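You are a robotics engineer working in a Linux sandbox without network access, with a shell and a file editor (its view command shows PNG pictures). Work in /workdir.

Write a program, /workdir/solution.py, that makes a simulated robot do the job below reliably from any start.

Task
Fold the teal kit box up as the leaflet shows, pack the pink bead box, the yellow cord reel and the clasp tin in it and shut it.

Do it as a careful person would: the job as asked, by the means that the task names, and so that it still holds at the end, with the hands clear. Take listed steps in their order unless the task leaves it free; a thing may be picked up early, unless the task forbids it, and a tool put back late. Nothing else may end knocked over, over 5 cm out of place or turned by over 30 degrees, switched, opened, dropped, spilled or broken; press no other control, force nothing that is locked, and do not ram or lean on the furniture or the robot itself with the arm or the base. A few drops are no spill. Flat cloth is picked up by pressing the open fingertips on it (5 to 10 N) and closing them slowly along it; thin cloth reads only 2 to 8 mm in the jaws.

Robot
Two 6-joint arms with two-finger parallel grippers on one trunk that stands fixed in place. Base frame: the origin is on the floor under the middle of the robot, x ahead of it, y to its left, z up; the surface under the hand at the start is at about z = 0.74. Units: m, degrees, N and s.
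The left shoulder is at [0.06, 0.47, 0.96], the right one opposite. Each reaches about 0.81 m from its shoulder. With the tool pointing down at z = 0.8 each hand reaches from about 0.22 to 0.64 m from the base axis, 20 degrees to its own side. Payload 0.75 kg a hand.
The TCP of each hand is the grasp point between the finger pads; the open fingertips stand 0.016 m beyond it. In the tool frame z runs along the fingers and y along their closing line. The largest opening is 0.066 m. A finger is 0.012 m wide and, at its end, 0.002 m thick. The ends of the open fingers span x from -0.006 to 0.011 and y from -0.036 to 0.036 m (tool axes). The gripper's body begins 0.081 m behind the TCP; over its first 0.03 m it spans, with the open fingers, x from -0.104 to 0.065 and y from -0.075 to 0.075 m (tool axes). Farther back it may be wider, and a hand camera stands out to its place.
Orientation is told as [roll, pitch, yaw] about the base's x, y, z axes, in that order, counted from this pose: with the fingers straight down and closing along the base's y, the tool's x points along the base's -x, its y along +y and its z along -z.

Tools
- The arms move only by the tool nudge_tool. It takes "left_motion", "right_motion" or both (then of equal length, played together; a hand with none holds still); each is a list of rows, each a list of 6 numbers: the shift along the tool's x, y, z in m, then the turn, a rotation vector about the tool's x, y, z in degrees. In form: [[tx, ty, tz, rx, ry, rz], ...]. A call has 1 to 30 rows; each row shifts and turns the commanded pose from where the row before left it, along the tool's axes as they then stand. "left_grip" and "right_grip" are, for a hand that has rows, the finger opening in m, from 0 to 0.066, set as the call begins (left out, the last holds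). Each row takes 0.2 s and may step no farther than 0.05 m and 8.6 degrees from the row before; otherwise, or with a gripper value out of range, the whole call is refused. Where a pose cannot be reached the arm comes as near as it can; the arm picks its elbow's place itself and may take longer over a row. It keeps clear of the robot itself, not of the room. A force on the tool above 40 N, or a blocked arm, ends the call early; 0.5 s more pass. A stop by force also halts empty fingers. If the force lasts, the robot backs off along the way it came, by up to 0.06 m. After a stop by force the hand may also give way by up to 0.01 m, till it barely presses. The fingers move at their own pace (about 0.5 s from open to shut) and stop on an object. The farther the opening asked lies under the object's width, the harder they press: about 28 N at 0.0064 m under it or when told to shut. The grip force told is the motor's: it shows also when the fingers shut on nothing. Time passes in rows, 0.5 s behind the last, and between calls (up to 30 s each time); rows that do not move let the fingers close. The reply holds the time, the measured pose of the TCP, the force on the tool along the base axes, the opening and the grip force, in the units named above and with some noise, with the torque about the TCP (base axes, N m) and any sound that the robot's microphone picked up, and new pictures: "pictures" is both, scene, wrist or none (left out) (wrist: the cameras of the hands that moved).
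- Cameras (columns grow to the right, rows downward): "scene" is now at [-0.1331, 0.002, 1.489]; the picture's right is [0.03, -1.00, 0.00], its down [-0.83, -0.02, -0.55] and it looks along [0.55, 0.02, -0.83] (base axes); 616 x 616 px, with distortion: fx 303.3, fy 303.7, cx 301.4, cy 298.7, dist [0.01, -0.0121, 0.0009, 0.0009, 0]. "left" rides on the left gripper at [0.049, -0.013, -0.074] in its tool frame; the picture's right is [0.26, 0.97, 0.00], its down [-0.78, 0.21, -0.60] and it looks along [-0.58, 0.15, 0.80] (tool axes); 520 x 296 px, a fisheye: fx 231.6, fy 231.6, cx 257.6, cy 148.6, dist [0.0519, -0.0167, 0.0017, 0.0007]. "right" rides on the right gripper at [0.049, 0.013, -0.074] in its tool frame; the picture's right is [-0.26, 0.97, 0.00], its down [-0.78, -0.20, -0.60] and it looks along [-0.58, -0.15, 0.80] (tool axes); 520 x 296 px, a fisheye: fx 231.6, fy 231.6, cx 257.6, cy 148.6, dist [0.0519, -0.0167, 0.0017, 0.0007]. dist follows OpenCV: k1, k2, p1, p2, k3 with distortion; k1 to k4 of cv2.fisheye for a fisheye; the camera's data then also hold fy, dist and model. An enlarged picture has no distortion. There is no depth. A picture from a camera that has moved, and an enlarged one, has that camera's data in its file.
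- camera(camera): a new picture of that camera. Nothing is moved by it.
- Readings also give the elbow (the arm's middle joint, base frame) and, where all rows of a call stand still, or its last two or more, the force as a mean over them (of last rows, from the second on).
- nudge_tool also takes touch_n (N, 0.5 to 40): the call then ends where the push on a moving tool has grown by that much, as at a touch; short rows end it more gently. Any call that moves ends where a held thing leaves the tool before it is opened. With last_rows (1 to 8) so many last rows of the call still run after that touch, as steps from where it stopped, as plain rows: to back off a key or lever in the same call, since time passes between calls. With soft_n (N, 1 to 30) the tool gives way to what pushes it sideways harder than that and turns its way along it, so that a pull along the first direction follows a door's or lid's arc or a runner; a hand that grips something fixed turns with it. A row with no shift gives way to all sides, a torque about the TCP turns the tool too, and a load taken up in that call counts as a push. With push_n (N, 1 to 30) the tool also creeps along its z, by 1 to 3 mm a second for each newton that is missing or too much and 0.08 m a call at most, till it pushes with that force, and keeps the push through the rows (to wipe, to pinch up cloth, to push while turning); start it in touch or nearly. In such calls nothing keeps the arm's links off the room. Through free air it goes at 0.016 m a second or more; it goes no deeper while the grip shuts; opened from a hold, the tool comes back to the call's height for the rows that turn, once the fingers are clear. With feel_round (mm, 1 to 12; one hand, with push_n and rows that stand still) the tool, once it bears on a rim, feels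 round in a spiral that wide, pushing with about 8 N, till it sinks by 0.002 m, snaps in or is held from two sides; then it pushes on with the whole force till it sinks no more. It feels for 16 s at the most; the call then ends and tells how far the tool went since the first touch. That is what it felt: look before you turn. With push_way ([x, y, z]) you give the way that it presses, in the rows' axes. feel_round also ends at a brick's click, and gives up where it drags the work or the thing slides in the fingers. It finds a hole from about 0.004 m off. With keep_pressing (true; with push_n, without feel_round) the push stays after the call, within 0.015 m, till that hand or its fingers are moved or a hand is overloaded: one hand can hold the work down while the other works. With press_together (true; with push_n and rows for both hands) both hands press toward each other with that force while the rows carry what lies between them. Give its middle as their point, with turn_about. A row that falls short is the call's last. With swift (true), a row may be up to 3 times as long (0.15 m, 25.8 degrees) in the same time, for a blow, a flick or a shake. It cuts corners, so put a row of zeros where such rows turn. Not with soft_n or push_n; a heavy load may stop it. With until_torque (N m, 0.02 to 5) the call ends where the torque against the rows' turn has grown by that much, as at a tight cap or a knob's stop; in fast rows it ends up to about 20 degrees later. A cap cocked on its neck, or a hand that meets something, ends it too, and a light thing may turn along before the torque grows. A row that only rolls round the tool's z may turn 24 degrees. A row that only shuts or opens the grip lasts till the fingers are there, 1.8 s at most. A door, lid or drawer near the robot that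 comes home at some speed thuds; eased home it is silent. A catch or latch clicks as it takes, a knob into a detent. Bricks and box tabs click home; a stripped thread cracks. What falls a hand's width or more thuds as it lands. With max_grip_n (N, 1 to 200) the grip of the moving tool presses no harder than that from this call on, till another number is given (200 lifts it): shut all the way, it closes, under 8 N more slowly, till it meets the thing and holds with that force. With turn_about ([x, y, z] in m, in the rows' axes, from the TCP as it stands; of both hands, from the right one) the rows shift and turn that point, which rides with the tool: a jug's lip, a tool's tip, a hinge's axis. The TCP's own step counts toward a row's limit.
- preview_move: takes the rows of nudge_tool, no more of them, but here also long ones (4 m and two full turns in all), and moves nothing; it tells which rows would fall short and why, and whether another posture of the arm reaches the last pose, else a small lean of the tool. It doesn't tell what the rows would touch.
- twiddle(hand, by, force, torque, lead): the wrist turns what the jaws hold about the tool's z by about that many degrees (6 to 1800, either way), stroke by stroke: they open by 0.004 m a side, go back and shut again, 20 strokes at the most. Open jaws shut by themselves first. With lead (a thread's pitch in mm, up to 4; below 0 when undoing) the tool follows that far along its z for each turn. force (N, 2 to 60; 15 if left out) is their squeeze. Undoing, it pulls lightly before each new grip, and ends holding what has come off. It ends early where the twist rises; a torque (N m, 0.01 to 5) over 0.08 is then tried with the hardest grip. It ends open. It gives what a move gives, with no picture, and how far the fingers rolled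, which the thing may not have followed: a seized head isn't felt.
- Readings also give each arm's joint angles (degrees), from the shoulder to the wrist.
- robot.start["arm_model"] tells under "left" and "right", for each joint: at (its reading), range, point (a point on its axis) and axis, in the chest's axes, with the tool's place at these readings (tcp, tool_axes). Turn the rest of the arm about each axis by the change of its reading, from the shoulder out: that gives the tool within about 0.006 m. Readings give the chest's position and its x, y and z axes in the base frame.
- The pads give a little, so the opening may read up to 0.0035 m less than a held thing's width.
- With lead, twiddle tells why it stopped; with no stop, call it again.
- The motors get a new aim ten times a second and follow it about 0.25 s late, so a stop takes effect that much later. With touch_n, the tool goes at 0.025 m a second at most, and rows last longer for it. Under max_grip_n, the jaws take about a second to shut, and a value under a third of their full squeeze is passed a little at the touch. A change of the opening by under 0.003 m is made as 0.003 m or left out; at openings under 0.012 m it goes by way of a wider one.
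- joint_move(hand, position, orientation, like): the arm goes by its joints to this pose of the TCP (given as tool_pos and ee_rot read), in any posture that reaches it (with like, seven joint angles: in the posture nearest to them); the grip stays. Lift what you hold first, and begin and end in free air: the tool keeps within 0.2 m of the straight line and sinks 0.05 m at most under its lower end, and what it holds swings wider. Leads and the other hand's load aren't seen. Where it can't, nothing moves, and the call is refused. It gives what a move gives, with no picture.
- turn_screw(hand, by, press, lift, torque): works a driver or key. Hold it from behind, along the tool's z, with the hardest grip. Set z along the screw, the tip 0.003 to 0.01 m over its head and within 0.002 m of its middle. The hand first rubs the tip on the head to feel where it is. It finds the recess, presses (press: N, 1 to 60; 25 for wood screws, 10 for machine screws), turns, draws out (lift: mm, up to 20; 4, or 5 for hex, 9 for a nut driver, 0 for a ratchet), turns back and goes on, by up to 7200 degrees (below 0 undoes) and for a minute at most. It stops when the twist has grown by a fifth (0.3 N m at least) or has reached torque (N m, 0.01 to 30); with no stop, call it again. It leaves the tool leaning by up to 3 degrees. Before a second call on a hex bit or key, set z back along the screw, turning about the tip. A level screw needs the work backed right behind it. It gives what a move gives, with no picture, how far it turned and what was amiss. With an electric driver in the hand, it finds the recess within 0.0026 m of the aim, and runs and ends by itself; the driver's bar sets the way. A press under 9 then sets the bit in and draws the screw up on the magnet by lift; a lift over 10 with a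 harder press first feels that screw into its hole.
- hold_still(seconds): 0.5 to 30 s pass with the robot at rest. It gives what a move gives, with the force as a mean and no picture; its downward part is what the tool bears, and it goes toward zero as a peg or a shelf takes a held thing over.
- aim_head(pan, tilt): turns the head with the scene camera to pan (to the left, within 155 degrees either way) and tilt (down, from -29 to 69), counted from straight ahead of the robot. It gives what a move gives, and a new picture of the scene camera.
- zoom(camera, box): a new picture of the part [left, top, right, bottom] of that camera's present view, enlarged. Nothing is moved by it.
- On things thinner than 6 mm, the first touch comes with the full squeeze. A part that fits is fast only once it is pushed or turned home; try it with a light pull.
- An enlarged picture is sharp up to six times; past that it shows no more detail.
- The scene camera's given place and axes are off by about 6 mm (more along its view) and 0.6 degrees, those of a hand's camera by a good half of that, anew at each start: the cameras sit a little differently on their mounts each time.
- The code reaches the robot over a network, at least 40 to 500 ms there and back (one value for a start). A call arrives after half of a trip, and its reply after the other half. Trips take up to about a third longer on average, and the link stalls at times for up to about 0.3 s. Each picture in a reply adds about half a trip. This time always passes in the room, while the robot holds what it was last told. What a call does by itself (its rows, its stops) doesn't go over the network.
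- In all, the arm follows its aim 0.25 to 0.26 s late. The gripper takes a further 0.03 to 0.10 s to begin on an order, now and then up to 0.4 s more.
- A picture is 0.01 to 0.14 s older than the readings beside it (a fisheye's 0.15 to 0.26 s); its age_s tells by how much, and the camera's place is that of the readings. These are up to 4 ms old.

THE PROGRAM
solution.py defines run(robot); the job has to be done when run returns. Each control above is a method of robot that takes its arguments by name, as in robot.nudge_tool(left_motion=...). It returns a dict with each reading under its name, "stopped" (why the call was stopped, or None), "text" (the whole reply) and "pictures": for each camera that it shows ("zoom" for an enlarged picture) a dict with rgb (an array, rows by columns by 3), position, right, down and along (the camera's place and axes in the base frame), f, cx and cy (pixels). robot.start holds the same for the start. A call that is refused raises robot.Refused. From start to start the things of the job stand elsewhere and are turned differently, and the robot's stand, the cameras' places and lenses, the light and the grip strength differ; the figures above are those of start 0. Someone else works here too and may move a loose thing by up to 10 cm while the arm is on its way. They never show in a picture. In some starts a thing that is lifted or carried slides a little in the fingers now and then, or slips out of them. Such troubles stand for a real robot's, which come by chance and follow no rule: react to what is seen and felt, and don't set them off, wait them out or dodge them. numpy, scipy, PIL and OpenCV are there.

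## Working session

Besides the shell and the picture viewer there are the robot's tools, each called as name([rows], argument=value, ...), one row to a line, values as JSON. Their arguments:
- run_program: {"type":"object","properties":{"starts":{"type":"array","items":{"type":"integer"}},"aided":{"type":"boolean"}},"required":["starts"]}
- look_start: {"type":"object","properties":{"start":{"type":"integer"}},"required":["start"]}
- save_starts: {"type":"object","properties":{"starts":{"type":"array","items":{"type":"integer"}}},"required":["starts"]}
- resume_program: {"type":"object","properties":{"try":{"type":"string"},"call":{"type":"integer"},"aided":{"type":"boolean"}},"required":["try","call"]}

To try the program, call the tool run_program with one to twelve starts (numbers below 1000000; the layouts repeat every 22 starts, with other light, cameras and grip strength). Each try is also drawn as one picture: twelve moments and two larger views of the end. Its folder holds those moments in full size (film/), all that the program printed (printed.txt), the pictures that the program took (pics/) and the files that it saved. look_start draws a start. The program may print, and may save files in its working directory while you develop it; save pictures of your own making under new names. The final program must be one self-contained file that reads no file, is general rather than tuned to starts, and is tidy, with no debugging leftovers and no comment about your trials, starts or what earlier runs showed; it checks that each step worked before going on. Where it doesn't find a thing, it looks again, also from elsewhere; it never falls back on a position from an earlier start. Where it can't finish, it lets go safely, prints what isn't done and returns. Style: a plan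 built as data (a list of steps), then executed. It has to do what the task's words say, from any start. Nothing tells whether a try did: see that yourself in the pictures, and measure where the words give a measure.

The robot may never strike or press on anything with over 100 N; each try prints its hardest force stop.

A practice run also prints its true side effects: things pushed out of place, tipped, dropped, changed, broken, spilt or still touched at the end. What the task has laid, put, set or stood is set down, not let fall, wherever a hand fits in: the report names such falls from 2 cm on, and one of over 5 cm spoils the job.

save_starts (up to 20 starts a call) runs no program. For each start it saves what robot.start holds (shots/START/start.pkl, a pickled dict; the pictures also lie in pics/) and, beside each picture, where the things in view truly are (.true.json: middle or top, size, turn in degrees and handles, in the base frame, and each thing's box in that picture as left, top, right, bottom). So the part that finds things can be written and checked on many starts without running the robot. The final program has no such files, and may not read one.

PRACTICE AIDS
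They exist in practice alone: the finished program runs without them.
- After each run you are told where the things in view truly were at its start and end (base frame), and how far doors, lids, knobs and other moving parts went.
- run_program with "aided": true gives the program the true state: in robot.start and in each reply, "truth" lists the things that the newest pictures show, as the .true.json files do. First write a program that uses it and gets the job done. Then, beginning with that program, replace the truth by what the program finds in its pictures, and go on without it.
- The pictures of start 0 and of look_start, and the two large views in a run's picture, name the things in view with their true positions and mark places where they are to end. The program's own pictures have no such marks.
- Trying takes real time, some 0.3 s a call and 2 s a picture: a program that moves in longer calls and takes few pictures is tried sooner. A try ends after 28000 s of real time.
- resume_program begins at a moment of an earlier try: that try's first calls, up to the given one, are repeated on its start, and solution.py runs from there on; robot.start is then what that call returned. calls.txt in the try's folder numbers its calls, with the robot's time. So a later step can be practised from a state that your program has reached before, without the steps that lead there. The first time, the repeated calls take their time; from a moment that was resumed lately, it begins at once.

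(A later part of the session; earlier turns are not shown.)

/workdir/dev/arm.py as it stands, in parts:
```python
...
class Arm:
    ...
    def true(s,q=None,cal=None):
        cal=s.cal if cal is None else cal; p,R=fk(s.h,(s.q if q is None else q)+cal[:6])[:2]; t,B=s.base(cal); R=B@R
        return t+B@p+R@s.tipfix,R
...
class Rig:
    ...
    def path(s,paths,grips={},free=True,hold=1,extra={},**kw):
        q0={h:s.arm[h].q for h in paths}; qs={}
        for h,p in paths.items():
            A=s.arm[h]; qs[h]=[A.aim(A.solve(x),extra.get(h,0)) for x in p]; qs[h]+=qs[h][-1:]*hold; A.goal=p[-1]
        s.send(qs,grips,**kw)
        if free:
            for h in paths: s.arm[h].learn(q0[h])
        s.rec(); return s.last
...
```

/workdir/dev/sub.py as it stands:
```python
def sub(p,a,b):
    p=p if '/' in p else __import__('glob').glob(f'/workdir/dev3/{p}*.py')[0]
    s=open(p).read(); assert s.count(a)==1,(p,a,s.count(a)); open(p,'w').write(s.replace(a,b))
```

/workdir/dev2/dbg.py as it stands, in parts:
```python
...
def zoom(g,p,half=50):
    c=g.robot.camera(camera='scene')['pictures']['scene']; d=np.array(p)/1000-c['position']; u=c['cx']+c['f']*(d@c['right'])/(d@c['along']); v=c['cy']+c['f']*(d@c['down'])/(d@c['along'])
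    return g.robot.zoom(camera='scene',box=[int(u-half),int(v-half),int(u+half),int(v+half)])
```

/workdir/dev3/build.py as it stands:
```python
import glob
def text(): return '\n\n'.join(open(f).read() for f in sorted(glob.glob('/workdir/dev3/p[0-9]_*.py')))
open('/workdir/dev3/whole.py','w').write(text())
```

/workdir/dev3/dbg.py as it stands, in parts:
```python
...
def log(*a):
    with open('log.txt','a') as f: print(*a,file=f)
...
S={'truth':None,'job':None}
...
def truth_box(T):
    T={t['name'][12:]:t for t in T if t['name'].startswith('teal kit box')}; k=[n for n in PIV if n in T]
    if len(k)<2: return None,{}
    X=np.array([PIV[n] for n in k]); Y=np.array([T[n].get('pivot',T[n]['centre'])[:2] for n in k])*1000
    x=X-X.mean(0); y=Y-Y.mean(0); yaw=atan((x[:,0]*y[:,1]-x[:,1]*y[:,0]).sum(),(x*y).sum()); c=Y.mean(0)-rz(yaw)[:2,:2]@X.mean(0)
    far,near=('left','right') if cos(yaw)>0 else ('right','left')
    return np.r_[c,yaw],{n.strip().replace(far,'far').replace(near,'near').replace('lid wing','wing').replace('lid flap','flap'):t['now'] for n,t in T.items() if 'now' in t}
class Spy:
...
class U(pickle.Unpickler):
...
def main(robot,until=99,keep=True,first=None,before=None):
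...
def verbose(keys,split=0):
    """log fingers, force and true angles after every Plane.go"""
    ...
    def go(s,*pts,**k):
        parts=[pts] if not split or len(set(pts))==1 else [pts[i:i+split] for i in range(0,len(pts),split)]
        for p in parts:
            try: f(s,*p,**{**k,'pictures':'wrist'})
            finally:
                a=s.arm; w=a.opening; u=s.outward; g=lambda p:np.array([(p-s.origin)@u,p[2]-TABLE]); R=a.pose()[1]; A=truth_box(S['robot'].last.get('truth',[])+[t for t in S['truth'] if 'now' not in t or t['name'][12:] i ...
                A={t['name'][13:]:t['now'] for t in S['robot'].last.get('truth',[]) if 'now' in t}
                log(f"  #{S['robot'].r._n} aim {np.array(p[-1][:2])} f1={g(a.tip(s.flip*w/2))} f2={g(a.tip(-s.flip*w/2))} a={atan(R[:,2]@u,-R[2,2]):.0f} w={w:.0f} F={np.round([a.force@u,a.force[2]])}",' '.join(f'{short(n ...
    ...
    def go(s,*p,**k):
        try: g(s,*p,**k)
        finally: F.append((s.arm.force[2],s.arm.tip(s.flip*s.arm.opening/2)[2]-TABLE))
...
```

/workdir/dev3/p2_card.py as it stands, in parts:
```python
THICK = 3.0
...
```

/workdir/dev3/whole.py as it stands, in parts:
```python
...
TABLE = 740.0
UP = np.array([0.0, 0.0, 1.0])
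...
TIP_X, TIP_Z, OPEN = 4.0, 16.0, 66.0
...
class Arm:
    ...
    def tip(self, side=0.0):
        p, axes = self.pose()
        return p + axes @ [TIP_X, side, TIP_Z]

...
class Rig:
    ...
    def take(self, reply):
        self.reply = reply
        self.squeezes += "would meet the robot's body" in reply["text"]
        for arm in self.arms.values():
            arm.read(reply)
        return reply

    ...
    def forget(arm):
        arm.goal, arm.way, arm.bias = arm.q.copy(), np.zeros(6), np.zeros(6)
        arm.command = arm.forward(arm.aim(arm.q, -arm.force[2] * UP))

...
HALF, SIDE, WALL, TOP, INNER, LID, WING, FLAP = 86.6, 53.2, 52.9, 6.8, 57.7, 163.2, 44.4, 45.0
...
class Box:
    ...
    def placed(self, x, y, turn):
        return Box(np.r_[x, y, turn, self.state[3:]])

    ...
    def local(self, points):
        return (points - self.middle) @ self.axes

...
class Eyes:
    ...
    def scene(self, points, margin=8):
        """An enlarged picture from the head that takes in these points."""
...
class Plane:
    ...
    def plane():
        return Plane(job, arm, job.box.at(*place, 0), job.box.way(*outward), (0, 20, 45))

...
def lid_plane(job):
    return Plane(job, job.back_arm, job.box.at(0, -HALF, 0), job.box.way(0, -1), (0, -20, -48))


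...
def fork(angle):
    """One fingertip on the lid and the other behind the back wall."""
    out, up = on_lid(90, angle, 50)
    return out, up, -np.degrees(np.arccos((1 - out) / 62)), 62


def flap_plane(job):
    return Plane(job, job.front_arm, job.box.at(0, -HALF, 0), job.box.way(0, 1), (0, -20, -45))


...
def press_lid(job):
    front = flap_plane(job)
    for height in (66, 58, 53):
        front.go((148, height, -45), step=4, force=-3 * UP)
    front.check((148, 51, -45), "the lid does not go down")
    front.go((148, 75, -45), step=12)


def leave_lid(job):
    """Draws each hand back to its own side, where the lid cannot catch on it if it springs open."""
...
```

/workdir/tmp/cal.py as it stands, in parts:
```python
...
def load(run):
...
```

View /workdir/tmp/a.png

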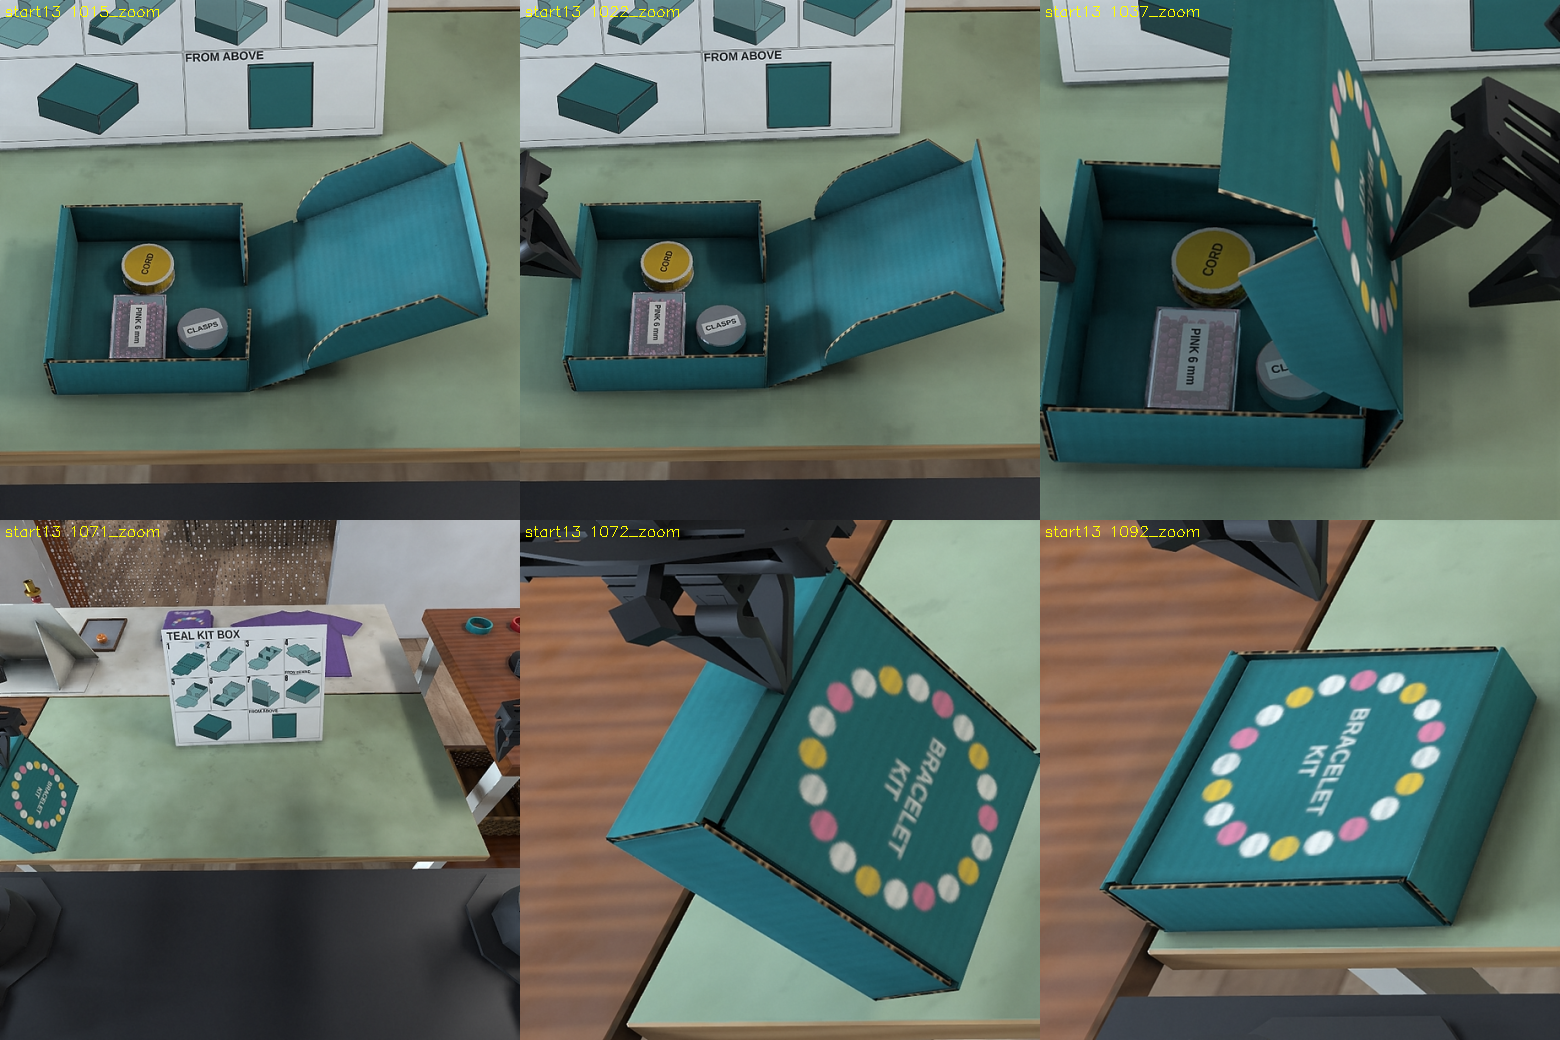

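```bash
cd /workdir && cat dev/sub.py && python3 - <<'E'
import sys; sys.path.insert(0,'dev')
from sub import sub
sub('p6','''    plane.go((planted, THICK, start, OPEN), force=-push * UP, rest=2, push_n=push - 4)
''','''    plane.go((planted, THICK, start, OPEN), force=-push * UP, rest=0)
    plane.origin = plane.origin + UP * np.clip(arm.tip(plane.flip * OPEN / 2)[2] - TABLE - THICK, -5, 0)
''')
E
python3 dev3/build.py; sed -n 1,40p dev3/p2_card.py; cat > solution.py <<'E'
import sys; sys.path.insert(0,'/workdir/dev3')
import dbg
def run(robot):
    dbg.verbose(['back wall','lid','lid flap','left lid wing','right lid wing','left back ear','right back ear','front wall'])
    dbg.W.ATTEMPTS=1
    dbg.main(robot)
E
python3 -c "
import json,glob
f=sorted(glob.glob('shots/*/pics/*scene.true.json'))[0]; T=json.load(open(f)); T=T if isinstance(T,list) else T.get('things',T); print([t['name'] for t in T])"
```

```text
def sub(p,a,b):
    p=p if '/' in p else __import__('glob').glob(f'/workdir/dev3/{p}*.py')[0]
    s=open(p).read(); assert s.count(a)==1,(p,a,s.count(a)); open(p,'w').write(s.replace(a,b))
THICK = 3.0
HALF, SIDE, WALL, TOP, INNER, LID, WING, FLAP = 86.6, 53.2, 52.9, 6.8, 57.7, 163.2, 44.4, 45.0


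def both_halves(half):
    return half + [(-x, y) for x, y in half[::-1]]


# name: parent, a point of its crease, the way from there to its free edge, its outline in the flat blank.
# The box's X runs across it, away from the robot, and its Y toward the front wall.
PANELS = {
    "floor": (None, (0, 0), (0, 1), both_halves([(86.6, -86.6), (86.6, 86.6)])),
    "front wall": ("floor", (0, 86.6), (0, 1), both_halves([(87.3, 86.6), (87.3, 139.5)])),
    "wall top": ("front wall", (0, 139.5), (0, 1), both_halves([(84, 139.5), (84, 146.3)])),
    "inner wall": ("wall top", (0, 146.3), (0, 1),
                   both_halves([(84, 146.3), (81, 197.2), (63, 197.2), (61.5, 200.4), (32.5, 200.4), (31, 197.2)])),
    "back wall": ("floor", (0, -86.6), (0, -1), both_halves([(87.3, -86.6), (87.3, -139.8)])),
    "lid": ("back wall", (0, -139.8), (0, -1), both_halves([(82, -139.8), (82, -303)])),
    "flap": ("lid", (0, -303), (0, -1), both_halves([(77.5, -303), (65, -348)])),
}
ENDS = {1: "far", -1: "near"}
for way, end in ENDS.items():
    for part, (parent, crease, outward, outline) in {
        "side": ("floor", (86.6, 0), (1, 0), [(86.6, -83.2), (139.8, -83.2), (139.8, 83.2), (86.6, 83.2)]),
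        "front ear": (end + " side", (113, 83.2), (0, 1),
                      [(89.5, 83.2), (89.5, 142.7), (126.5, 142.7), (137.6, 123.5), (137.6, 83.2)]),
        "back ear": (end + " side", (113, -83.2), (0, -1),
                     [(89.5, -83.2), (89.5, -142.7), (126.5, -142.7), (137.6, -123.5), (137.6, -83.2)]),
        "wing": ("lid", (82, -236), (1, 0), [(82, -145.6), (89.5, -147.2), (96.5, -151.3), (108, -163.5),
                                             (116.5, -176.5), (126.4, -194), (126.4, -278), (82, -296.4)]),
    }.items():
        PANELS[f"{end} {part}"] = (parent, (way * crease[0], crease[1]), (way * outward[0], outward[1]),
                                    [(way * x, y) for x, y in outline])
NAMES = list(PANELS)
SLOTS = [[(way * 29.5, 78), (way * 66, 78), (way * 66, 82.6), (way * 29.5, 82.6)] for way in ENDS]


def carried(panel):
    """The numbers of a panel and of all that turn with it."""
    return [NAMES.index(panel)] + [index for name in NAMES if PANELS[name][0] == panel for index in carried(name)]
['teal kit box', 'pink bead box', 'teal kit box inside', 'yellow cord reel', 'clasp tin', 'teal kit box right front ear', 'teal kit box right lid wing', 'teal kit box lid', 'teal kit box right back ear', 'teal kit box back wall', 'teal kit box right side', 'teal kit box front wall', 'teal kit box lid flap', 'teal kit box wall top', 'teal kit box inner wall', 'teal kit box left lid wing']
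```

resume_program(try="083_start14", call=901, aided=true)

```text
start 14: the program ran to its end; ended at 1431 s after 61 calls; force stops 0; side effects: none; picture: runs/084_start14/film.png
truly, at the start (base frame, m): teal kit box middle [0.46, 0.003, 0.741], turned -176.0 degrees; pink bead box middle [0.471, 0.276, 0.75], turned 37.0 degrees; teal kit box inside top [0.46, 0.001, 0.743], turned -176.0 degrees; yellow cord reel middle [0.478, 0.402, 0.75], turned -57.0 degrees; clasp tin middle [0.425, -0.452, 0.749], turned -38.0 degrees; teal kit box right back ear middle [0.354, -0.117, 0.741], turned to 0.0 degrees (shut 90.0, open 0.0); teal kit box inner wall middle [0.449, 0.175, 0.741], turned to -0.0 degrees (shut 90.0, open 0.0); teal kit box right side middle [0.347, -0.005, 0.741], turned to -0.0 degrees (shut 90.0, open 0.0); teal kit box wall top middle [0.451, 0.145, 0.741], turned to -0.0 degrees (shut 90.0, open 0.0); teal kit box back wall middle [0.467, -0.111, 0.741], turned to -0.0 degrees (shut 90.0, open 0.0); teal kit box front wall middle [0.453, 0.116, 0.741], turned to -0.0 degrees (shut 90.0, open 0.0); teal kit box right lid wing middle [0.372, -0.228, 0.741], turned to 0.0 degrees (shut 90.0, open 0.0); teal kit box left front ear middle [0.566, 0.122, 0.741], turned to -0.0 degrees (shut 90.0, open 0.0); teal kit box right front ear middle [0.34, 0.108, 0.741], turned to -0.0 degrees (shut 90.0, open 0.0); teal kit box lid middle [0.474, -0.218, 0.741], turned to 0.0 degrees (shut 90.0, open 0.0); teal kit box left back ear middle [0.58, -0.103, 0.741], turned to 0.0 degrees (shut 90.0, open 0.0)
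truly, at the end (base frame, m): teal kit box middle [0.409, 0.059, 0.741], turned 179.0 degrees; teal kit box inside top [0.409, 0.058, 0.743], turned 179.0 degrees; teal kit box wall top middle [0.41, 0.143, 0.794], turned to 90.9 degrees (shut 90.0, open 0.0); teal kit box right front ear middle [0.353, 0.144, 0.768], turned to 89.6 degrees (shut 90.0, open 0.0); teal kit box front wall middle [0.411, 0.146, 0.768], turned to 89.5 degrees (shut 90.0, open 0.0); teal kit box inner wall middle [0.41, 0.139, 0.768], turned to 88.3 degrees (shut 90.0, open 0.0); teal kit box lid flap middle [0.41, 0.134, 0.766], turned to 85.3 degrees (shut 90.0, open 0.0); resin bangle middle [0.58, -0.78, 0.889], turned 0.0 degrees
truly, parts that move: teal kit box right back ear turns from 90 (shut) to 0 (open) degrees: 0 at the start, -17 to 165.5 on the way, 89.5 at the end; teal kit box inner wall turns from 90 (shut) to 0 (open) degrees: -0 at the start, -0 to 101.7 on the way, 88.3 at the end; teal kit box right side turns from 90 (shut) to 0 (open) degrees: -0 at the start, -0 to 144.4 on the way, 89.6 at the end; teal kit box wall top turns from 90 (shut) to 0 (open) degrees: -0 at the start, -0.3 to 98.1 on the way, 90.9 at the end; teal kit box back wall turns from 90 (shut) to 0 (open) degrees: -0 at the start, -0.6 to 90.5 on the way, 87.7 at the end; teal kit box front wall turns from 90 (shut) to 0 (open) degrees: -0 at the start, -0.3 to 90.7 on the way, 89.5 at the end; teal kit box right lid wing turns from 90 (shut) to 0 (open) degrees: 0 at the start, 0 to 160.2 on the way, 89.4 at the end; teal kit box left front ear turns from 90 (shut) to 0 (open) degrees: -0 at the start, -26.8 to 165.2 on the way, 89.6 at the end
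```

resume_program(try="083_start13", call=950, aided=true)

```text
start 13: the program ran to its end; ended at 1416 s after 56 calls; force stops 5, the hardest at 47 N; side effects: none; picture: runs/085_start13/film.png
truly, at the start (base frame, m): teal kit box middle [0.414, 0.115, 0.741], turned 174.0 degrees; pink bead box middle [0.323, 0.427, 0.75], turned -92.0 degrees; teal kit box inside top [0.414, 0.114, 0.743], turned 174.0 degrees; yellow cord reel middle [0.602, 0.328, 0.75], turned -23.0 degrees; clasp tin middle [0.599, -0.318, 0.749], turned -133.0 degrees; teal kit box right front ear middle [0.314, 0.239, 0.741], turned to -0.0 degrees (shut 90.0, open 0.0); teal kit box wall top middle [0.429, 0.258, 0.741], turned to -0.0 degrees (shut 90.0, open 0.0); teal kit box inner wall middle [0.433, 0.287, 0.741], turned to -0.0 degrees (shut 90.0, open 0.0); teal kit box front wall middle [0.426, 0.228, 0.741], turned to -0.0 degrees (shut 90.0, open 0.0); teal kit box right side middle [0.301, 0.128, 0.741], turned to -0.0 degrees (shut 90.0, open 0.0); teal kit box right lid wing middle [0.288, -0.097, 0.741], turned to 0.0 degrees (shut 90.0, open 0.0); teal kit box left front ear middle [0.538, 0.215, 0.741], turned to -0.0 degrees (shut 90.0, open 0.0); teal kit box right back ear middle [0.289, 0.016, 0.741], turned to 0.0 degrees (shut 90.0, open 0.0); teal kit box lid middle [0.39, -0.105, 0.741], turned to 0.0 degrees (shut 90.0, open 0.0); teal kit box back wall middle [0.402, 0.003, 0.741], turned to -0.0 degrees (shut 90.0, open 0.0); teal kit box left side middle [0.526, 0.103, 0.741], turned to -0.0 degrees (shut 90.0, open 0.0)
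truly, at the end (base frame, m): teal kit box middle [0.394, 0.071, 0.741], turned -179.0 degrees; teal kit box inside top [0.394, 0.069, 0.743], turned -179.0 degrees; resin bangle middle [0.53, -0.68, 0.889], turned 0.0 degrees; teal kit box wall top middle [0.394, 0.154, 0.794], turned to 94.8 degrees (shut 90.0, open 0.0); teal kit box right front ear middle [0.336, 0.154, 0.768], turned to 89.6 degrees (shut 90.0, open 0.0); teal kit box front wall middle [0.394, 0.158, 0.768], turned to 89.5 degrees (shut 90.0, open 0.0); teal kit box inner wall middle [0.394, 0.15, 0.768], turned to 84.4 degrees (shut 90.0, open 0.0); teal kit box lid flap middle [0.394, 0.146, 0.766], turned to 85.2 degrees (shut 90.0, open 0.0); resin bangle middle [0.53, -0.82, 0.889], turned 0.0 degrees
truly, parts that move: teal kit box right front ear turns from 90 (shut) to 0 (open) degrees: -0 at the start, -15.9 to 165.9 on the way, 89.6 at the end; teal kit box wall top turns from 90 (shut) to 0 (open) degrees: -0 at the start, -2.6 to 98.2 on the way, 94.8 at the end; teal kit box inner wall turns from 90 (shut) to 0 (open) degrees: -0 at the start, -0 to 101.2 on the way, 84.4 at the end; teal kit box front wall turns from 90 (shut) to 0 (open) degrees: -0 at the start, -0.4 to 90.6 on the way, 89.5 at the end; teal kit box right side turns from 90 (shut) to 0 (open) degrees: -0 at the start, -0 to 144 on the way, 89.9 at the end; teal kit box right lid wing turns from 90 (shut) to 0 (open) degrees: 0 at the start, 0 to 159 on the way, 88.9 at the end; teal kit box left front ear turns from 90 (shut) to 0 (open) degrees: -0 at the start, -42 to 164.1 on the way, 89.6 at the end; teal kit box right back ear turns from 90 (shut) to 0 (open) degrees: 0 at the start, -16 to 167.3 on the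 way, 89.5 at the end
```

```bash
cd /workdir; cut -c1-170 runs/084_start14/log.txt; cut -c1-170 runs/085_start13/log.txt | head -24
```

```text
resumed /workdir/runs/083_start14/job_0902.pkl
=== 17 shut the lid #2 t=1334 real=2
   find #4 [409.6  59.8  -1. ] err [0.5 1.6 0.3] wt=90(82) iw=90(97) flap=70(66)
   look 82 #5 [409.7  59.8  -0.6] err [0.7 1.6 0.7] wt=90(82) iw=90(97) bw=32 lid=-3(-1) flap=70(66)
   look 78 #10 [410.1  59.9  -0.4] err [0.9 1.5 0.8] wt=90(85)
  #15 aim [189.   83.6] f1=[190.8  81. ] f2=[232.3  35.2] a=-48 w=62 F=[1. 2.] lid=-1 lf=66 llw=88 rlw=90 fw=89
  #16 aim [-21.8 176.6] f1=[-18.7 172.9] f2=[ 22.5 127.3] a=-48 w=61 F=[5. 1.] bw=90 lid=8 lf=66 llw=88 rlw=90 fw=89 [0.3 4. ]
  #17 aim [-35.   90.5] f1=[-34.9  96.3] f2=[ 6.3 49.9] a=-48 w=62 F=[1. 5.] bw=90 lid=39 llw=88 rlw=90 lbe=90 rbe=90 fw=89 [0.3 1. ]
  #26 aim [48 70] f1=[49.5 69.2] f2=[49.5 69.2] a=-45 w=0 F=[-1. -1.] bw=90 lid=57 lf=65 llw=88 lbe=90 rbe=90 fw=90 [-171.5    1. ]
   look 60 #27 [407.9  65.6  -0.5] err [0.2 4.2 0.4] lid=57(56) flap=70(65)
  #28 aim [168.3 145.7] f1=[169.8 143.2] f2=[169.8 143.2] a=-45 w=0 F=[ 0. -2.] bw=90 lid=56 lf=65 llw=88 rlw=90 lbe=90 rbe=90 fw=90 [-4.  1.]
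  #29 aim [144.1 120.6] f1=[143.2 122.7] f2=[143.2 122.7] a=-46 w=0 F=[4. 2.] bw=90 lid=57 lf=102 llw=88 rlw=90 lbe=90 rbe=90 fw=90 [-4.  1.]
  #30 aim [-44.2  78.2] f1=[-42.9  79.3] f2=[ 1.9 37.3] a=-43 w=61 F=[7. 5.] bw=89 lid=61 lf=106 llw=88 rlw=90 lbe=90 rbe=90 fw=90 [-1.7  1. ]
  #31 aim [147.3 110.9] f1=[146.1 111.4] f2=[146.1 111.4] a=-45 w=0 F=[3. 2.] bw=90 lid=61 lf=107 llw=88 lbe=90 rbe=90 fw=90 [-4.  1.]
  #32 aim [-45.6  75.2] f1=[-45.   76.8] f2=[ 1.3 36.4] a=-41 w=61 F=[7. 5.] bw=90 lid=64 lf=109 llw=88 lbe=90 rbe=90 fw=90 [-1.7  1. ]
  #33 aim [150.6 101.2] f1=[148.8 101.4] f2=[148.8 101.4] a=-45 w=0 F=[2. 1.] bw=90 lid=64 lf=109 llw=88 lbe=90 rbe=90 fw=90 [-4.  1.]
  #34 aim [-46.8  72.2] f1=[-46.6  75.4] f2=[ 0.9 35.8] a=-40 w=62 F=[7. 6.] bw=90 lid=65 lf=111 llw=88 lbe=90 rbe=90 fw=90 [-1.7  1. ]
  #35 aim [153.3  91.3] f1=[151.3  91.9] f2=[151.3  91.9] a=-45 w=0 F=[2. 2.] bw=90 lid=69 lf=110 llw=88 lbe=90 rbe=90 fw=90 [-4.  1.]
  #36 aim [-47.9  69.2] f1=[-47.6  72.4] f2=[ 0.7 34.6] a=-38 w=61 F=[9. 7.] bw=90 lid=69 lf=111 llw=88 lbe=90 rbe=90 fw=90 [-1.7  1. ]
  #37 aim [155.4  81.2] f1=[153.2  80.1] f2=[153.2  80.1] a=-45 w=0 F=[3. 1.] bw=89 lid=74 lf=110 llw=88 lbe=90 rbe=90 fw=90 [-4.  1.]
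  #38 aim [-48.7  66. ] f1=[-49.   69.2] f2=[ 0.3 32.5] a=-37 w=61 F=[6. 5.] bw=90 lid=74 lf=110 llw=88 lbe=90 rbe=90 fw=90 [-1.7  1. ]
  #39 aim [156.8  71. ] f1=[154.4  70.7] f2=[154.4  70.7] a=-45 w=0 F=[1. 2.] bw=89 lid=78 lf=109 llw=88 lbe=90 rbe=90 fw=90 [-4.  1.]
  #40 aim [-49.4  62.8] f1=[-50.6  66.7] f2=[-0.9 30.7] a=-36 w=61 F=[7. 6.] bw=90 lid=78 lf=110 llw=88 lbe=90 rbe=90 fw=90 [-1.7  1. ]
  #41 aim [157.5  60.8] f1=[155.6  59.8] f2=[155.6  59.8] a=-45 w=0 F=[3. 1.] bw=88 lid=82 lf=108 llw=88 lbe=90 rbe=90 fw=90 [-4.  1.]
  #45 aim [148  92] f1=[148.8  91.2] f2=[148.8  91.2] a=-45 w=0 F=[0. 2.] bw=88 lid=94 lf=86 llw=88 lbe=90 rbe=90 fw=90 [-5.  1.]
  #46 aim [148  80] f1=[149.3  78.4] f2=[149.3  78.4] a=-44 w=0 F=[0. 1.] bw=88 lid=94 lf=86 llw=88 lbe=90 rbe=90 fw=90 [-5.  1.]
  #47 aim [148  66] f1=[148.9  64.5] f2=[148.9  64.5] a=-45 w=0 F=[0. 1.] bw=88 lid=94 lf=85 llw=88 lbe=90 rbe=90 fw=90 [-5.  1.]
  #48 aim [-23.8  91.7] f1=[-23.4  86.2] f2=[26.3 49.4] a=-36 w=62 F=[-3. -3.] bw=88 lid=94 lf=85 rlw=89 lbe=90 rbe=90 fw=90 [0.3 1. ]
  #49 aim [148  66] f1=[148.7  63.3] f2=[148.7  63.3] a=-45 w=0 F=[1. 1.] bw=88 lid=94 lf=85 rlw=89 lbe=90 rbe=90 fw=90 [-6.  1.]
  #50 aim [148  58] f1=[149.3  53.9] f2=[149.3  53.9] a=-44 w=0 F=[1. 2.] bw=88 lid=94 lf=85 rlw=89 lbe=90 rbe=90 fw=90 [-6.  1.]
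  #51 aim [148  53] f1=[148.6  50.8] f2=[148.6  50.8] a=-45 w=0 F=[1. 3.] bw=88 lid=94 lf=85 llw=88 lbe=90 rbe=90 fw=90 [-7.  1.]
  #52 aim [148  75] f1=[148.6  71.7] f2=[148.6  71.7] a=-44 w=0 F=[ 1. -3.] bw=88 lid=94 lf=85 llw=88 lbe=90 rbe=90 fw=90 [-6.  1.]
  #53 aim [230 120] f1=[229.5 116.3] f2=[229.5 116.3] a=-45 w=0 F=[-2. -3.] bw=88 lid=94 lf=85 llw=88 lbe=90 rbe=90 fw=90 [-6.  1.]
  #54 aim [205 100] f1=[203.5  94.4] f2=[245.1  48.8] a=-48 w=62 F=[-1. -2.] lid=94 lf=85 llw=88 rlw=89 fw=90
   find #61 [409.   63.1  -0.5] err [-0.   3.9  0.8]
   misfit 0.98
   misfit 0.95
## done: shut the lid
=== end #62 t=1431 real=69
resumed /workdir/runs/083_start13/job_0951.pkl
=== 17 shut the lid #2 t=1329 real=2
   find #4 [398.6  60.9  -0.1] err [ 4.6 -2.3 -0.1] wt=90(84) iw=90(95)
   look 87 #5 [398.8  61.1   0.3] err [ 4.8 -2.1  0.3] wt=90(84) iw=90(95) bw=32 lid=-3(-1)
   look 63 #10 [400.7  63.6   1.5] err [ 6.5 -1.2  0.9] wt=90(94) iw=90(85)
  #13 aim [188.9  83.8] f1=[189.5  82.8] f2=[230.8  36.8] a=-48 w=62 F=[1. 2.] lid=-1 lf=67 llw=88 rlw=89 fw=90
  #14 aim [-21.8 176.6] f1=[-20.7 175.9] f2=[ 20.7 130. ] a=-48 w=62 F=[4. 0.] lid=9 lf=67 llw=88 rlw=89 fw=90
  #15 aim [-35.   90.5] f1=[-36.3  96.3] f2=[ 4.9 49.7] a=-48 w=62 F=[-0.  5.] bw=90 lid=40 lf=67 llw=88 lbe=90 rbe=90 fw=90 [-3.2  1. ]
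  #21 aim [48 70] f1=[48.7 68.6] f2=[48.7 68.6] a=-45 w=0 F=[-2. -3.] bw=90 lid=57 lf=67 llw=88 lbe=90 rbe=90 fw=90 [-166.    1.]
   look 72 #22 [398.8  70.9   0.2] err [ 4.8  0.3 -0.5] wt=90(95) iw=90(84) lid=57(57)
  #23 aim [169.4 143.4] f1=[169.3 142.7] f2=[169.3 142.7] a=-45 w=0 F=[ 0. -2.] bw=90 lid=57 lf=67 llw=88 rlw=89 lbe=90 rbe=90 fw=90 [-0.3  1. ]
  #24 aim [145.  118.7] f1=[143.9 119.7] f2=[143.9 119.7] a=-45 w=0 F=[4. 2.] bw=90 lid=58 lf=108 llw=88 rlw=89 lbe=90 rbe=90 fw=90 [-0.3  1. ]
  #25 aim [-44.1  78.3] f1=[-43.9  77.2] f2=[ 1.1 34.6] a=-43 w=62 F=[7. 6.] bw=89 lid=61 lf=110 llw=88 rlw=89 lbe=90 rbe=90 fw=90 [-7.2  1. ]
  #26 aim [147.9 109.3] f1=[146.6 109.7] f2=[146.6 109.7] a=-45 w=0 F=[1. 2.] bw=90 lid=62 lf=109 llw=88 lbe=90 rbe=90 fw=90 [-0.3  1. ]
  #27 aim [-45.5  75.4] f1=[-46.3  75.3] f2=[ 0.2 34.3] a=-41 w=62 F=[6. 6.] bw=90 lid=63 lf=112 llw=88 lbe=90 rbe=90 fw=90 [-7.2  1. ]
  #28 aim [151.   99.9] f1=[150.1 100.4] f2=[150.1 100.4] a=-45 w=0 F=[3. 1.] bw=89 lid=68 lf=109 llw=88 lbe=90 rbe=90 fw=90 [-0.3  1. ]
  #29 aim [-46.7  72.5] f1=[-47.1  72.5] f2=[ 0.4 32.7] a=-40 w=62 F=[6. 5.] bw=90 lid=67 lf=109 llw=88 lbe=90 rbe=90 fw=90 [-7.2  1. ]
  #30 aim [153.6  90.3] f1=[152.5  90.7] f2=[152.5  90.7] a=-45 w=0 F=[2. 2.] bw=88 lid=72 lf=108 llw=88 lbe=90 rbe=90 fw=90 [-0.3  1. ]
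  #31 aim [-47.8  69.6] f1=[-48.5  69.8] f2=[ 0.  31.5] a=-38 w=62 F=[7. 6.] bw=90 lid=71 lf=111 llw=88 lbe=90 rbe=90 fw=90 [-7.2  1. ]
  #32 aim [155.5  80.5] f1=[154.2  81.1] f2=[154.2  81.1] a=-45 w=0 F=[2. 1.] bw=89 lid=75 lf=111 llw=88 lbe=90 rbe=90 fw=90 [-0.3  1. ]
  #33 aim [-48.6  66.5] f1=[-48.9  67.4] f2=[ 0.6 30.2] a=-37 w=62 F=[7. 8.] bw=90 lid=75 lf=111 llw=88 lbe=90 rbe=90 fw=90 [-7.2  1. ]
  #34 aim [156.8  70.7] f1=[156.1  71.4] f2=[156.1  71.4] a=-45 w=0 F=[3. 1.] bw=89 lid=79 lf=108 llw=88 lbe=90 rbe=90 fw=90 [-0.3  1. ]
  #35 aim [-49.3  63.5] f1=[-50.5  64.4] f2=[-0.5 28.1] a=-36 w=62 F=[8. 8.] bw=90 lid=77 lf=110 llw=88 lbe=90 rbe=90 fw=90 [-7.2  1. ]
  #36 aim [157.5  60.8] f1=[157.2  60.9] f2=[157.2  60.9] a=-45 w=0 F=[3. 2.] bw=90 lid=82 lf=110 llw=88 lbe=90 rbe=90 fw=90 [-0.3  1. ]
```

```bash
cd /workdir && cat > solution.py <<'E'
import sys; sys.path.insert(0,'/workdir/dev3')
import dbg,pickle,io
from whole import *
def run(robot):
    dbg.verbose(['back wall','lid','lid flap','left lid wing','right lid wing','front wall'])
    rb=dbg.S['robot']=dbg.Spy(robot); dbg.S['truth']=robot.start.get('truth',[])
    job=dbg.S['job']=dbg.U(io.BytesIO(pickle.load(open('/workdir/runs/083_start14/job_0902.pkl','rb'))[3])).load()
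    job.rig.take(robot.start)
    for a in job.arms: job.rig.forget(a)
    job.box=job.box.placed(408.2,65,-.5)
    rb.zoom(camera='scene',box=[200,200,420,420]); rb.camera(camera='left'); rb.camera(camera='right')
    front=flap_plane(job); back=lid_plane(job)
    dbg.log([(t['name'][12:],t.get('now')) for t in dbg.S['truth']], [job.box.local(a.tip()) for a in job.arms],[a.force for a in job.arms])
    for h in (92,80,66): front.go((148,h,-45),step=4,force=-2*UP)
    rb.zoom(camera='scene',box=[200,200,420,420])
    out, up, lean, width = fork(79)
    back.go((out + 25, up + 26, lean, width), step=8)
    press_lid(job)
    rb.zoom(camera='scene',box=[200,200,420,420])
    leave_lid(job)
    rb.zoom(camera='scene',box=[200,200,420,420])
E
```

```text
(no output)
```

resume_program(try="083_start14", call=942, aided=true)

```text
start 14: the program ran to its end; ended at 1421 s after 20 calls; force stops 0; side effects: none; picture: runs/086_start14/film.png
truly, at the start (base frame, m): teal kit box middle [0.46, 0.003, 0.741], turned -176.0 degrees; pink bead box middle [0.471, 0.276, 0.75], turned 37.0 degrees; teal kit box inside top [0.46, 0.001, 0.743], turned -176.0 degrees; yellow cord reel middle [0.478, 0.402, 0.75], turned -57.0 degrees; clasp tin middle [0.425, -0.452, 0.749], turned -38.0 degrees; teal kit box right back ear middle [0.354, -0.117, 0.741], turned to 0.0 degrees (shut 90.0, open 0.0); teal kit box inner wall middle [0.449, 0.175, 0.741], turned to -0.0 degrees (shut 90.0, open 0.0); teal kit box right side middle [0.347, -0.005, 0.741], turned to -0.0 degrees (shut 90.0, open 0.0); teal kit box wall top middle [0.451, 0.145, 0.741], turned to -0.0 degrees (shut 90.0, open 0.0); teal kit box back wall middle [0.467, -0.111, 0.741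], turned to -0.0 degrees (shut 90.0, open 0.0); teal kit box front wall middle [0.453, 0.116, 0.741], turned to -0.0 degrees (shut 90.0, open 0.0); teal kit box right lid wing middle [0.372, -0.228, 0.741], turned to 0.0 degrees (shut 90.0, open 0.0); teal kit box left front ear middle [0.566, 0.122, 0.741], turned to -0.0 degrees (shut 90.0, open 0.0); teal kit box right front ear middle [0.34, 0.108, 0.741], turned to -0.0 degrees (shut 90.0, open 0.0); teal kit box lid middle [0.474, -0.218, 0.741], turned to 0.0 degrees (shut 90.0, open 0.0); teal kit box left back ear middle [0.58, -0.103, 0.741], turned to 0.0 degrees (shut 90.0, open 0.0)
truly, at the end (base frame, m): teal kit box middle [0.413, 0.059, 0.741], turned 179.0 degrees; pink bead box middle [0.382, 0.075, 0.753], turned -4.0 degrees; teal kit box inside top [0.413, 0.057, 0.743], turned 179.0 degrees; yellow cord reel middle [0.456, 0.069, 0.753], turned -46.0 degrees; clasp tin middle [0.377, 0.015, 0.752], turned 42.0 degrees; teal kit box lid flap middle [0.414, 0.109, 0.91], turned to 4.8 degrees (shut 90.0, open 0.0); teal kit box wall top middle [0.414, 0.143, 0.794], turned to 91.5 degrees (shut 90.0, open 0.0); teal kit box front wall middle [0.414, 0.146, 0.768], turned to 89.5 degrees (shut 90.0, open 0.0); teal kit box inner wall middle [0.414, 0.139, 0.768], turned to 87.8 degrees (shut 90.0, open 0.0); resin bangle middle [0.58, -0.78, 0.889], turned 0.0 degrees
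truly, parts that move: teal kit box right back ear turns from 90 (shut) to 0 (open) degrees: 0 at the start, 0 to 90 on the way, 89 at the end; teal kit box inner wall turns from 90 (shut) to 0 (open) degrees: -0 at the start, -0 to 96.9 on the way, 87.8 at the end; teal kit box right side turns from 90 (shut) to 0 (open) degrees: -0 at the start, -0 to 89.3 on the way, 89.3 at the end; teal kit box wall top turns from 90 (shut) to 0 (open) degrees: -0 at the start, -0 to 91.5 on the way, 91.5 at the end; teal kit box back wall turns from 90 (shut) to 0 (open) degrees: -0 at the start, -0 to 90.5 on the way, 81.9 at the end; teal kit box front wall turns from 90 (shut) to 0 (open) degrees: -0 at the start, -0 to 89.6 on the way, 89.5 at the end; teal kit box right lid wing turns from 90 (shut) to 0 (open) degrees: 0 at the start, 0 to 89.7 on the way, 88.4 at the end; teal kit box left front ear turns from 90 (shut) to 0 (open) degrees: -0 at the start, -0 to -0 on the way, -0 at the end
```

```bash
cd /workdir; cut -c1-600 runs/086_start14/log.txt; ls runs/086_start14/pics | grep png | tr '\n' ' '; dev/v 3 520 086_start14:1-3
```

```text
[('', None), ('x', None), (' inside', None), ('reel', None), ('', None), (' back wall', 88.5), (' wall top', 90.9), (' lid flap', 34.1), (' left back ear', 89.5), (' lid', 88.1), (' right back ear', 89.5), (' inner wall', 88.3), (' front wall', 89.5), (' left lid wing', 88.3), (' left side', 89.3), (' right lid wing', 88.5), (' right front ear', 89.6)] [array([ 0.1, 60.7, 92.5]), array([  3.4, -67.5,  40.9])] [array([1.2, 0.8, 1.2]), array([-3.6, -3. ,  3.1])]
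  #5 aim [148  92] f1=[148.8  89.1] f2=[148.8  89.1] a=-45 w=0 F=[-0.  1.] bw=89 lid=88 lf=35 llw=88 fw=90 [-6.4  1. ]
  #6 aim [148  80] f1=[150.3  69.2] f2=[150.3  69.2] a=-44 w=0 F=[-1.  1.] bw=89 lid=88 lf=35 llw=88 fw=90 [-6.4  1. ]
  #7 aim [148  66] f1=[149.1  62.8] f2=[149.1  62.8] a=-45 w=0 F=[1. 7.] bw=88 lid=89 lf=21 llw=88 fw=90 [-6.4  1. ]
  #9 aim [-23.8  91.7] f1=[-23.7  83.3] f2=[26.2 46.8] a=-36 w=62 F=[-4. -3.] bw=88 lid=89 lf=18 llw=88 rlw=88 fw=90 [6.4 1. ]
  #10 aim [148  66] f1=[149.   60.9] f2=[149.   60.9] a=-45 w=0 F=[-1.  6.] bw=88 lid=90 lf=11 llw=88 rlw=88 fw=90 [-6.4  1. ]
  #11 aim [148  58] f1=[148.8  56.4] f2=[148.8  56.4] a=-45 w=0 F=[ 1. 12.] bw=88 lid=92 lf=-24 rlw=88 fw=90 [-6.4  1. ]
  #12 aim [148  53] f1=[147.3  56.2] f2=[147.3  56.2] a=-45 w=0 F=[ 6. 17.] bw=88 lid=92 lf=-24 rlw=88 fw=89 [-7.4  1. ]
  #13 aim [148  75] f1=[149.6  65.1] f2=[149.6  65.1] a=-45 w=0 F=[-2. -2.] bw=87 lid=90 lf=-1 rlw=88 fw=90 [-6.4  1. ]
  #15 aim [230 120] f1=[231.4 111.1] f2=[231.4 111.1] a=-45 w=0 F=[-2. -2.] bw=82 lid=59 lf=5 llw=88 rlw=88 fw=90 [-6.4  1. ]
  #16 aim [205 100] f1=[205.3  92.8] f2=[246.9  47.1] a=-48 w=62 F=[-0. -2.] bw=82 lid=59 lf=5 llw=88 rlw=88 fw=90 [6.4 1. ]
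1008_zoom.png 1009_left.png 1010_right.png 1011_left.png 1012_left.png 1013_left.png 1014_zoom.png 1015_right.png 1017_left.png 1018_left.png 1019_left.png 1020_left.png 1021_zoom.png 1022_left.png 1023_right.png 1028_zoom.png Traceback (most recent call last):
  File "/workdir/dev/v", line 17, in <module>
    cv2.imwrite('/workdir/tmp/a.png',np.vstack(rows)); print(len(ims))
                                     ~~~~~~~~~^^^^^^
    return _nx.concatenate(arrs, 0, dtype=dtype, casting=casting)
           ~~~~~~~~~~~~~~~^^^^^^^^^^^^^^^^^^^^^^^^^^^^^^^^^^^^^^^
ValueError: need at least one array to concatenate
```

View /workdir/tmp/a.png

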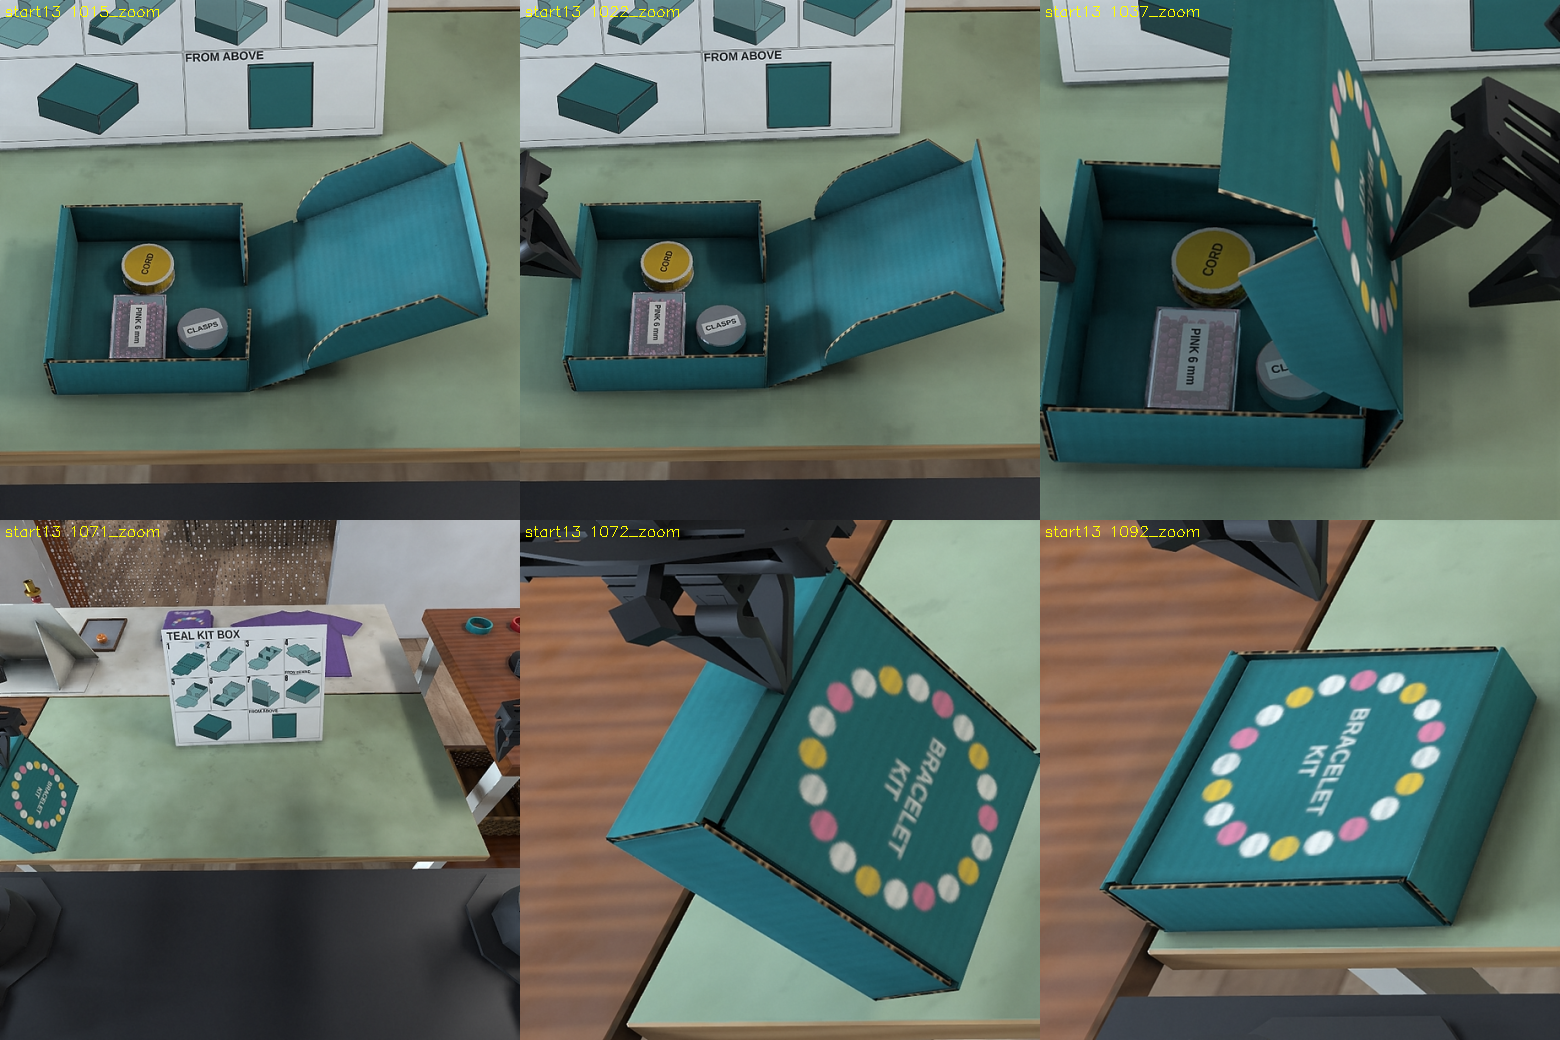

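```bash
cd /workdir && cat > solution.py <<'E'
import sys; sys.path.insert(0,'/workdir/dev3')
import dbg,pickle,io
from whole import *
def run(robot):
    rb=dbg.S['robot']=dbg.Spy(robot); dbg.S['truth']=robot.start.get('truth',[])
    job=dbg.S['job']=dbg.U(io.BytesIO(pickle.load(open('/workdir/runs/083_start14/job_0902.pkl','rb'))[3])).load()
    job.rig.take(robot.start)
    job.box=job.box.placed(408.2,65,-.5)
    rb.zoom(camera='scene',box=[200,230,420,450]); rb.camera(camera='left')
    dbg.log(dbg.truth_box(dbg.S['truth']), [job.box.local(a.tip())+[0,HALF,0] for a in job.arms],[a.force for a in job.arms])
E
```

```text
(no output)
```

resume_program(try="083_start14", call=926, aided=true)

```text
start 14: the program ran to its end; ended at 1373 s after 2 calls; force stops 0; side effects: kb box lid is still touched; kb box flap is still touched; picture: runs/087_start14/film.png
truly, at the start (base frame, m): teal kit box middle [0.46, 0.003, 0.741], turned -176.0 degrees; pink bead box middle [0.471, 0.276, 0.75], turned 37.0 degrees; teal kit box inside top [0.46, 0.001, 0.743], turned -176.0 degrees; yellow cord reel middle [0.478, 0.402, 0.75], turned -57.0 degrees; clasp tin middle [0.425, -0.452, 0.749], turned -38.0 degrees; teal kit box right back ear middle [0.354, -0.117, 0.741], turned to 0.0 degrees (shut 90.0, open 0.0); teal kit box inner wall middle [0.449, 0.175, 0.741], turned to -0.0 degrees (shut 90.0, open 0.0); teal kit box right side middle [0.347, -0.005, 0.741], turned to -0.0 degrees (shut 90.0, open 0.0); teal kit box wall top middle [0.451, 0.145, 0.741], turned to -0.0 degrees (shut 90.0, open 0.0); teal kit box back wall middle [0.467, -0.111, 0.741], turned to -0.0 degrees (shut 90.0, open 0.0); teal kit box front wall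 middle [0.453, 0.116, 0.741], turned to -0.0 degrees (shut 90.0, open 0.0); teal kit box right lid wing middle [0.372, -0.228, 0.741], turned to 0.0 degrees (shut 90.0, open 0.0); teal kit box left front ear middle [0.566, 0.122, 0.741], turned to -0.0 degrees (shut 90.0, open 0.0); teal kit box right front ear middle [0.34, 0.108, 0.741], turned to -0.0 degrees (shut 90.0, open 0.0); teal kit box lid middle [0.474, -0.218, 0.741], turned to 0.0 degrees (shut 90.0, open 0.0); teal kit box left back ear middle [0.58, -0.103, 0.741], turned to 0.0 degrees (shut 90.0, open 0.0)
truly, at the end (base frame, m): teal kit box middle [0.409, 0.061, 0.741], turned 179.0 degrees; pink bead box middle [0.378, 0.077, 0.753], turned -5.0 degrees; yellow cord reel middle [0.452, 0.07, 0.753], turned -47.0 degrees; teal kit box lid flap middle [0.41, 0.121, 0.856], turned to 103.4 degrees (shut 90.0, open 0.0); teal kit box back wall middle [0.407, -0.025, 0.768], turned to 90.2 degrees (shut 90.0, open 0.0); teal kit box lid middle [0.408, 0.045, 0.836], turned to 59.2 degrees (shut 90.0, open 0.0); teal kit box right back ear middle [0.349, -0.021, 0.768], turned to 89.7 degrees (shut 90.0, open 0.0); teal kit box wall top middle [0.41, 0.145, 0.794], turned to 91.0 degrees (shut 90.0, open 0.0); teal kit box inner wall middle [0.41, 0.141, 0.768], turned to 88.3 degrees (shut 90.0, open 0.0); teal kit box front wall middle [0.411, 0.148, 0.768], turned to 89.5 degrees (shut 90.0, open 0.0); teal kit box right lid wing middle [0.327, 0.06, 0.82], turned to 89.7 degrees (shut 90.0, open 0.0); teal kit box right front ear middle [0.353, 0.146, 0.768], turned to 89.6 degrees (shut 90.0, open 0.0); teal kit box left side middle [0.496, 0.059, 0.768], turned to 89.3 degrees (shut 90.0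, open 0.0); teal kit box right side middle [0.322, 0.063, 0.768], turned to 89.3 degrees (shut 90.0, open 0.0); leaflet middle [0.756, -0.059, 0.873], turned -93.0 degrees
truly, parts that move: teal kit box right back ear turns from 90 (shut) to 0 (open) degrees: 0 at the start, 0 to 90 on the way, 89.7 at the end; teal kit box inner wall turns from 90 (shut) to 0 (open) degrees: -0 at the start, -0 to 96.9 on the way, 88.3 at the end; teal kit box right side turns from 90 (shut) to 0 (open) degrees: -0 at the start, -0 to 89.3 on the way, 89.3 at the end; teal kit box wall top turns from 90 (shut) to 0 (open) degrees: -0 at the start, -0 to 91 on the way, 91 at the end; teal kit box back wall turns from 90 (shut) to 0 (open) degrees: -0 at the start, -0 to 90.5 on the way, 90.2 at the end; teal kit box front wall turns from 90 (shut) to 0 (open) degrees: -0 at the start, -0 to 89.6 on the way, 89.5 at the end; teal kit box right lid wing turns from 90 (shut) to 0 (open) degrees: 0 at the start, 0 to 89.7 on the way, 89.7 at the end; teal kit box left front ear turns from 90 (shut) to 0 (open) degrees: -0 at the start, -0 to -0 on the way, -0 at the end
```

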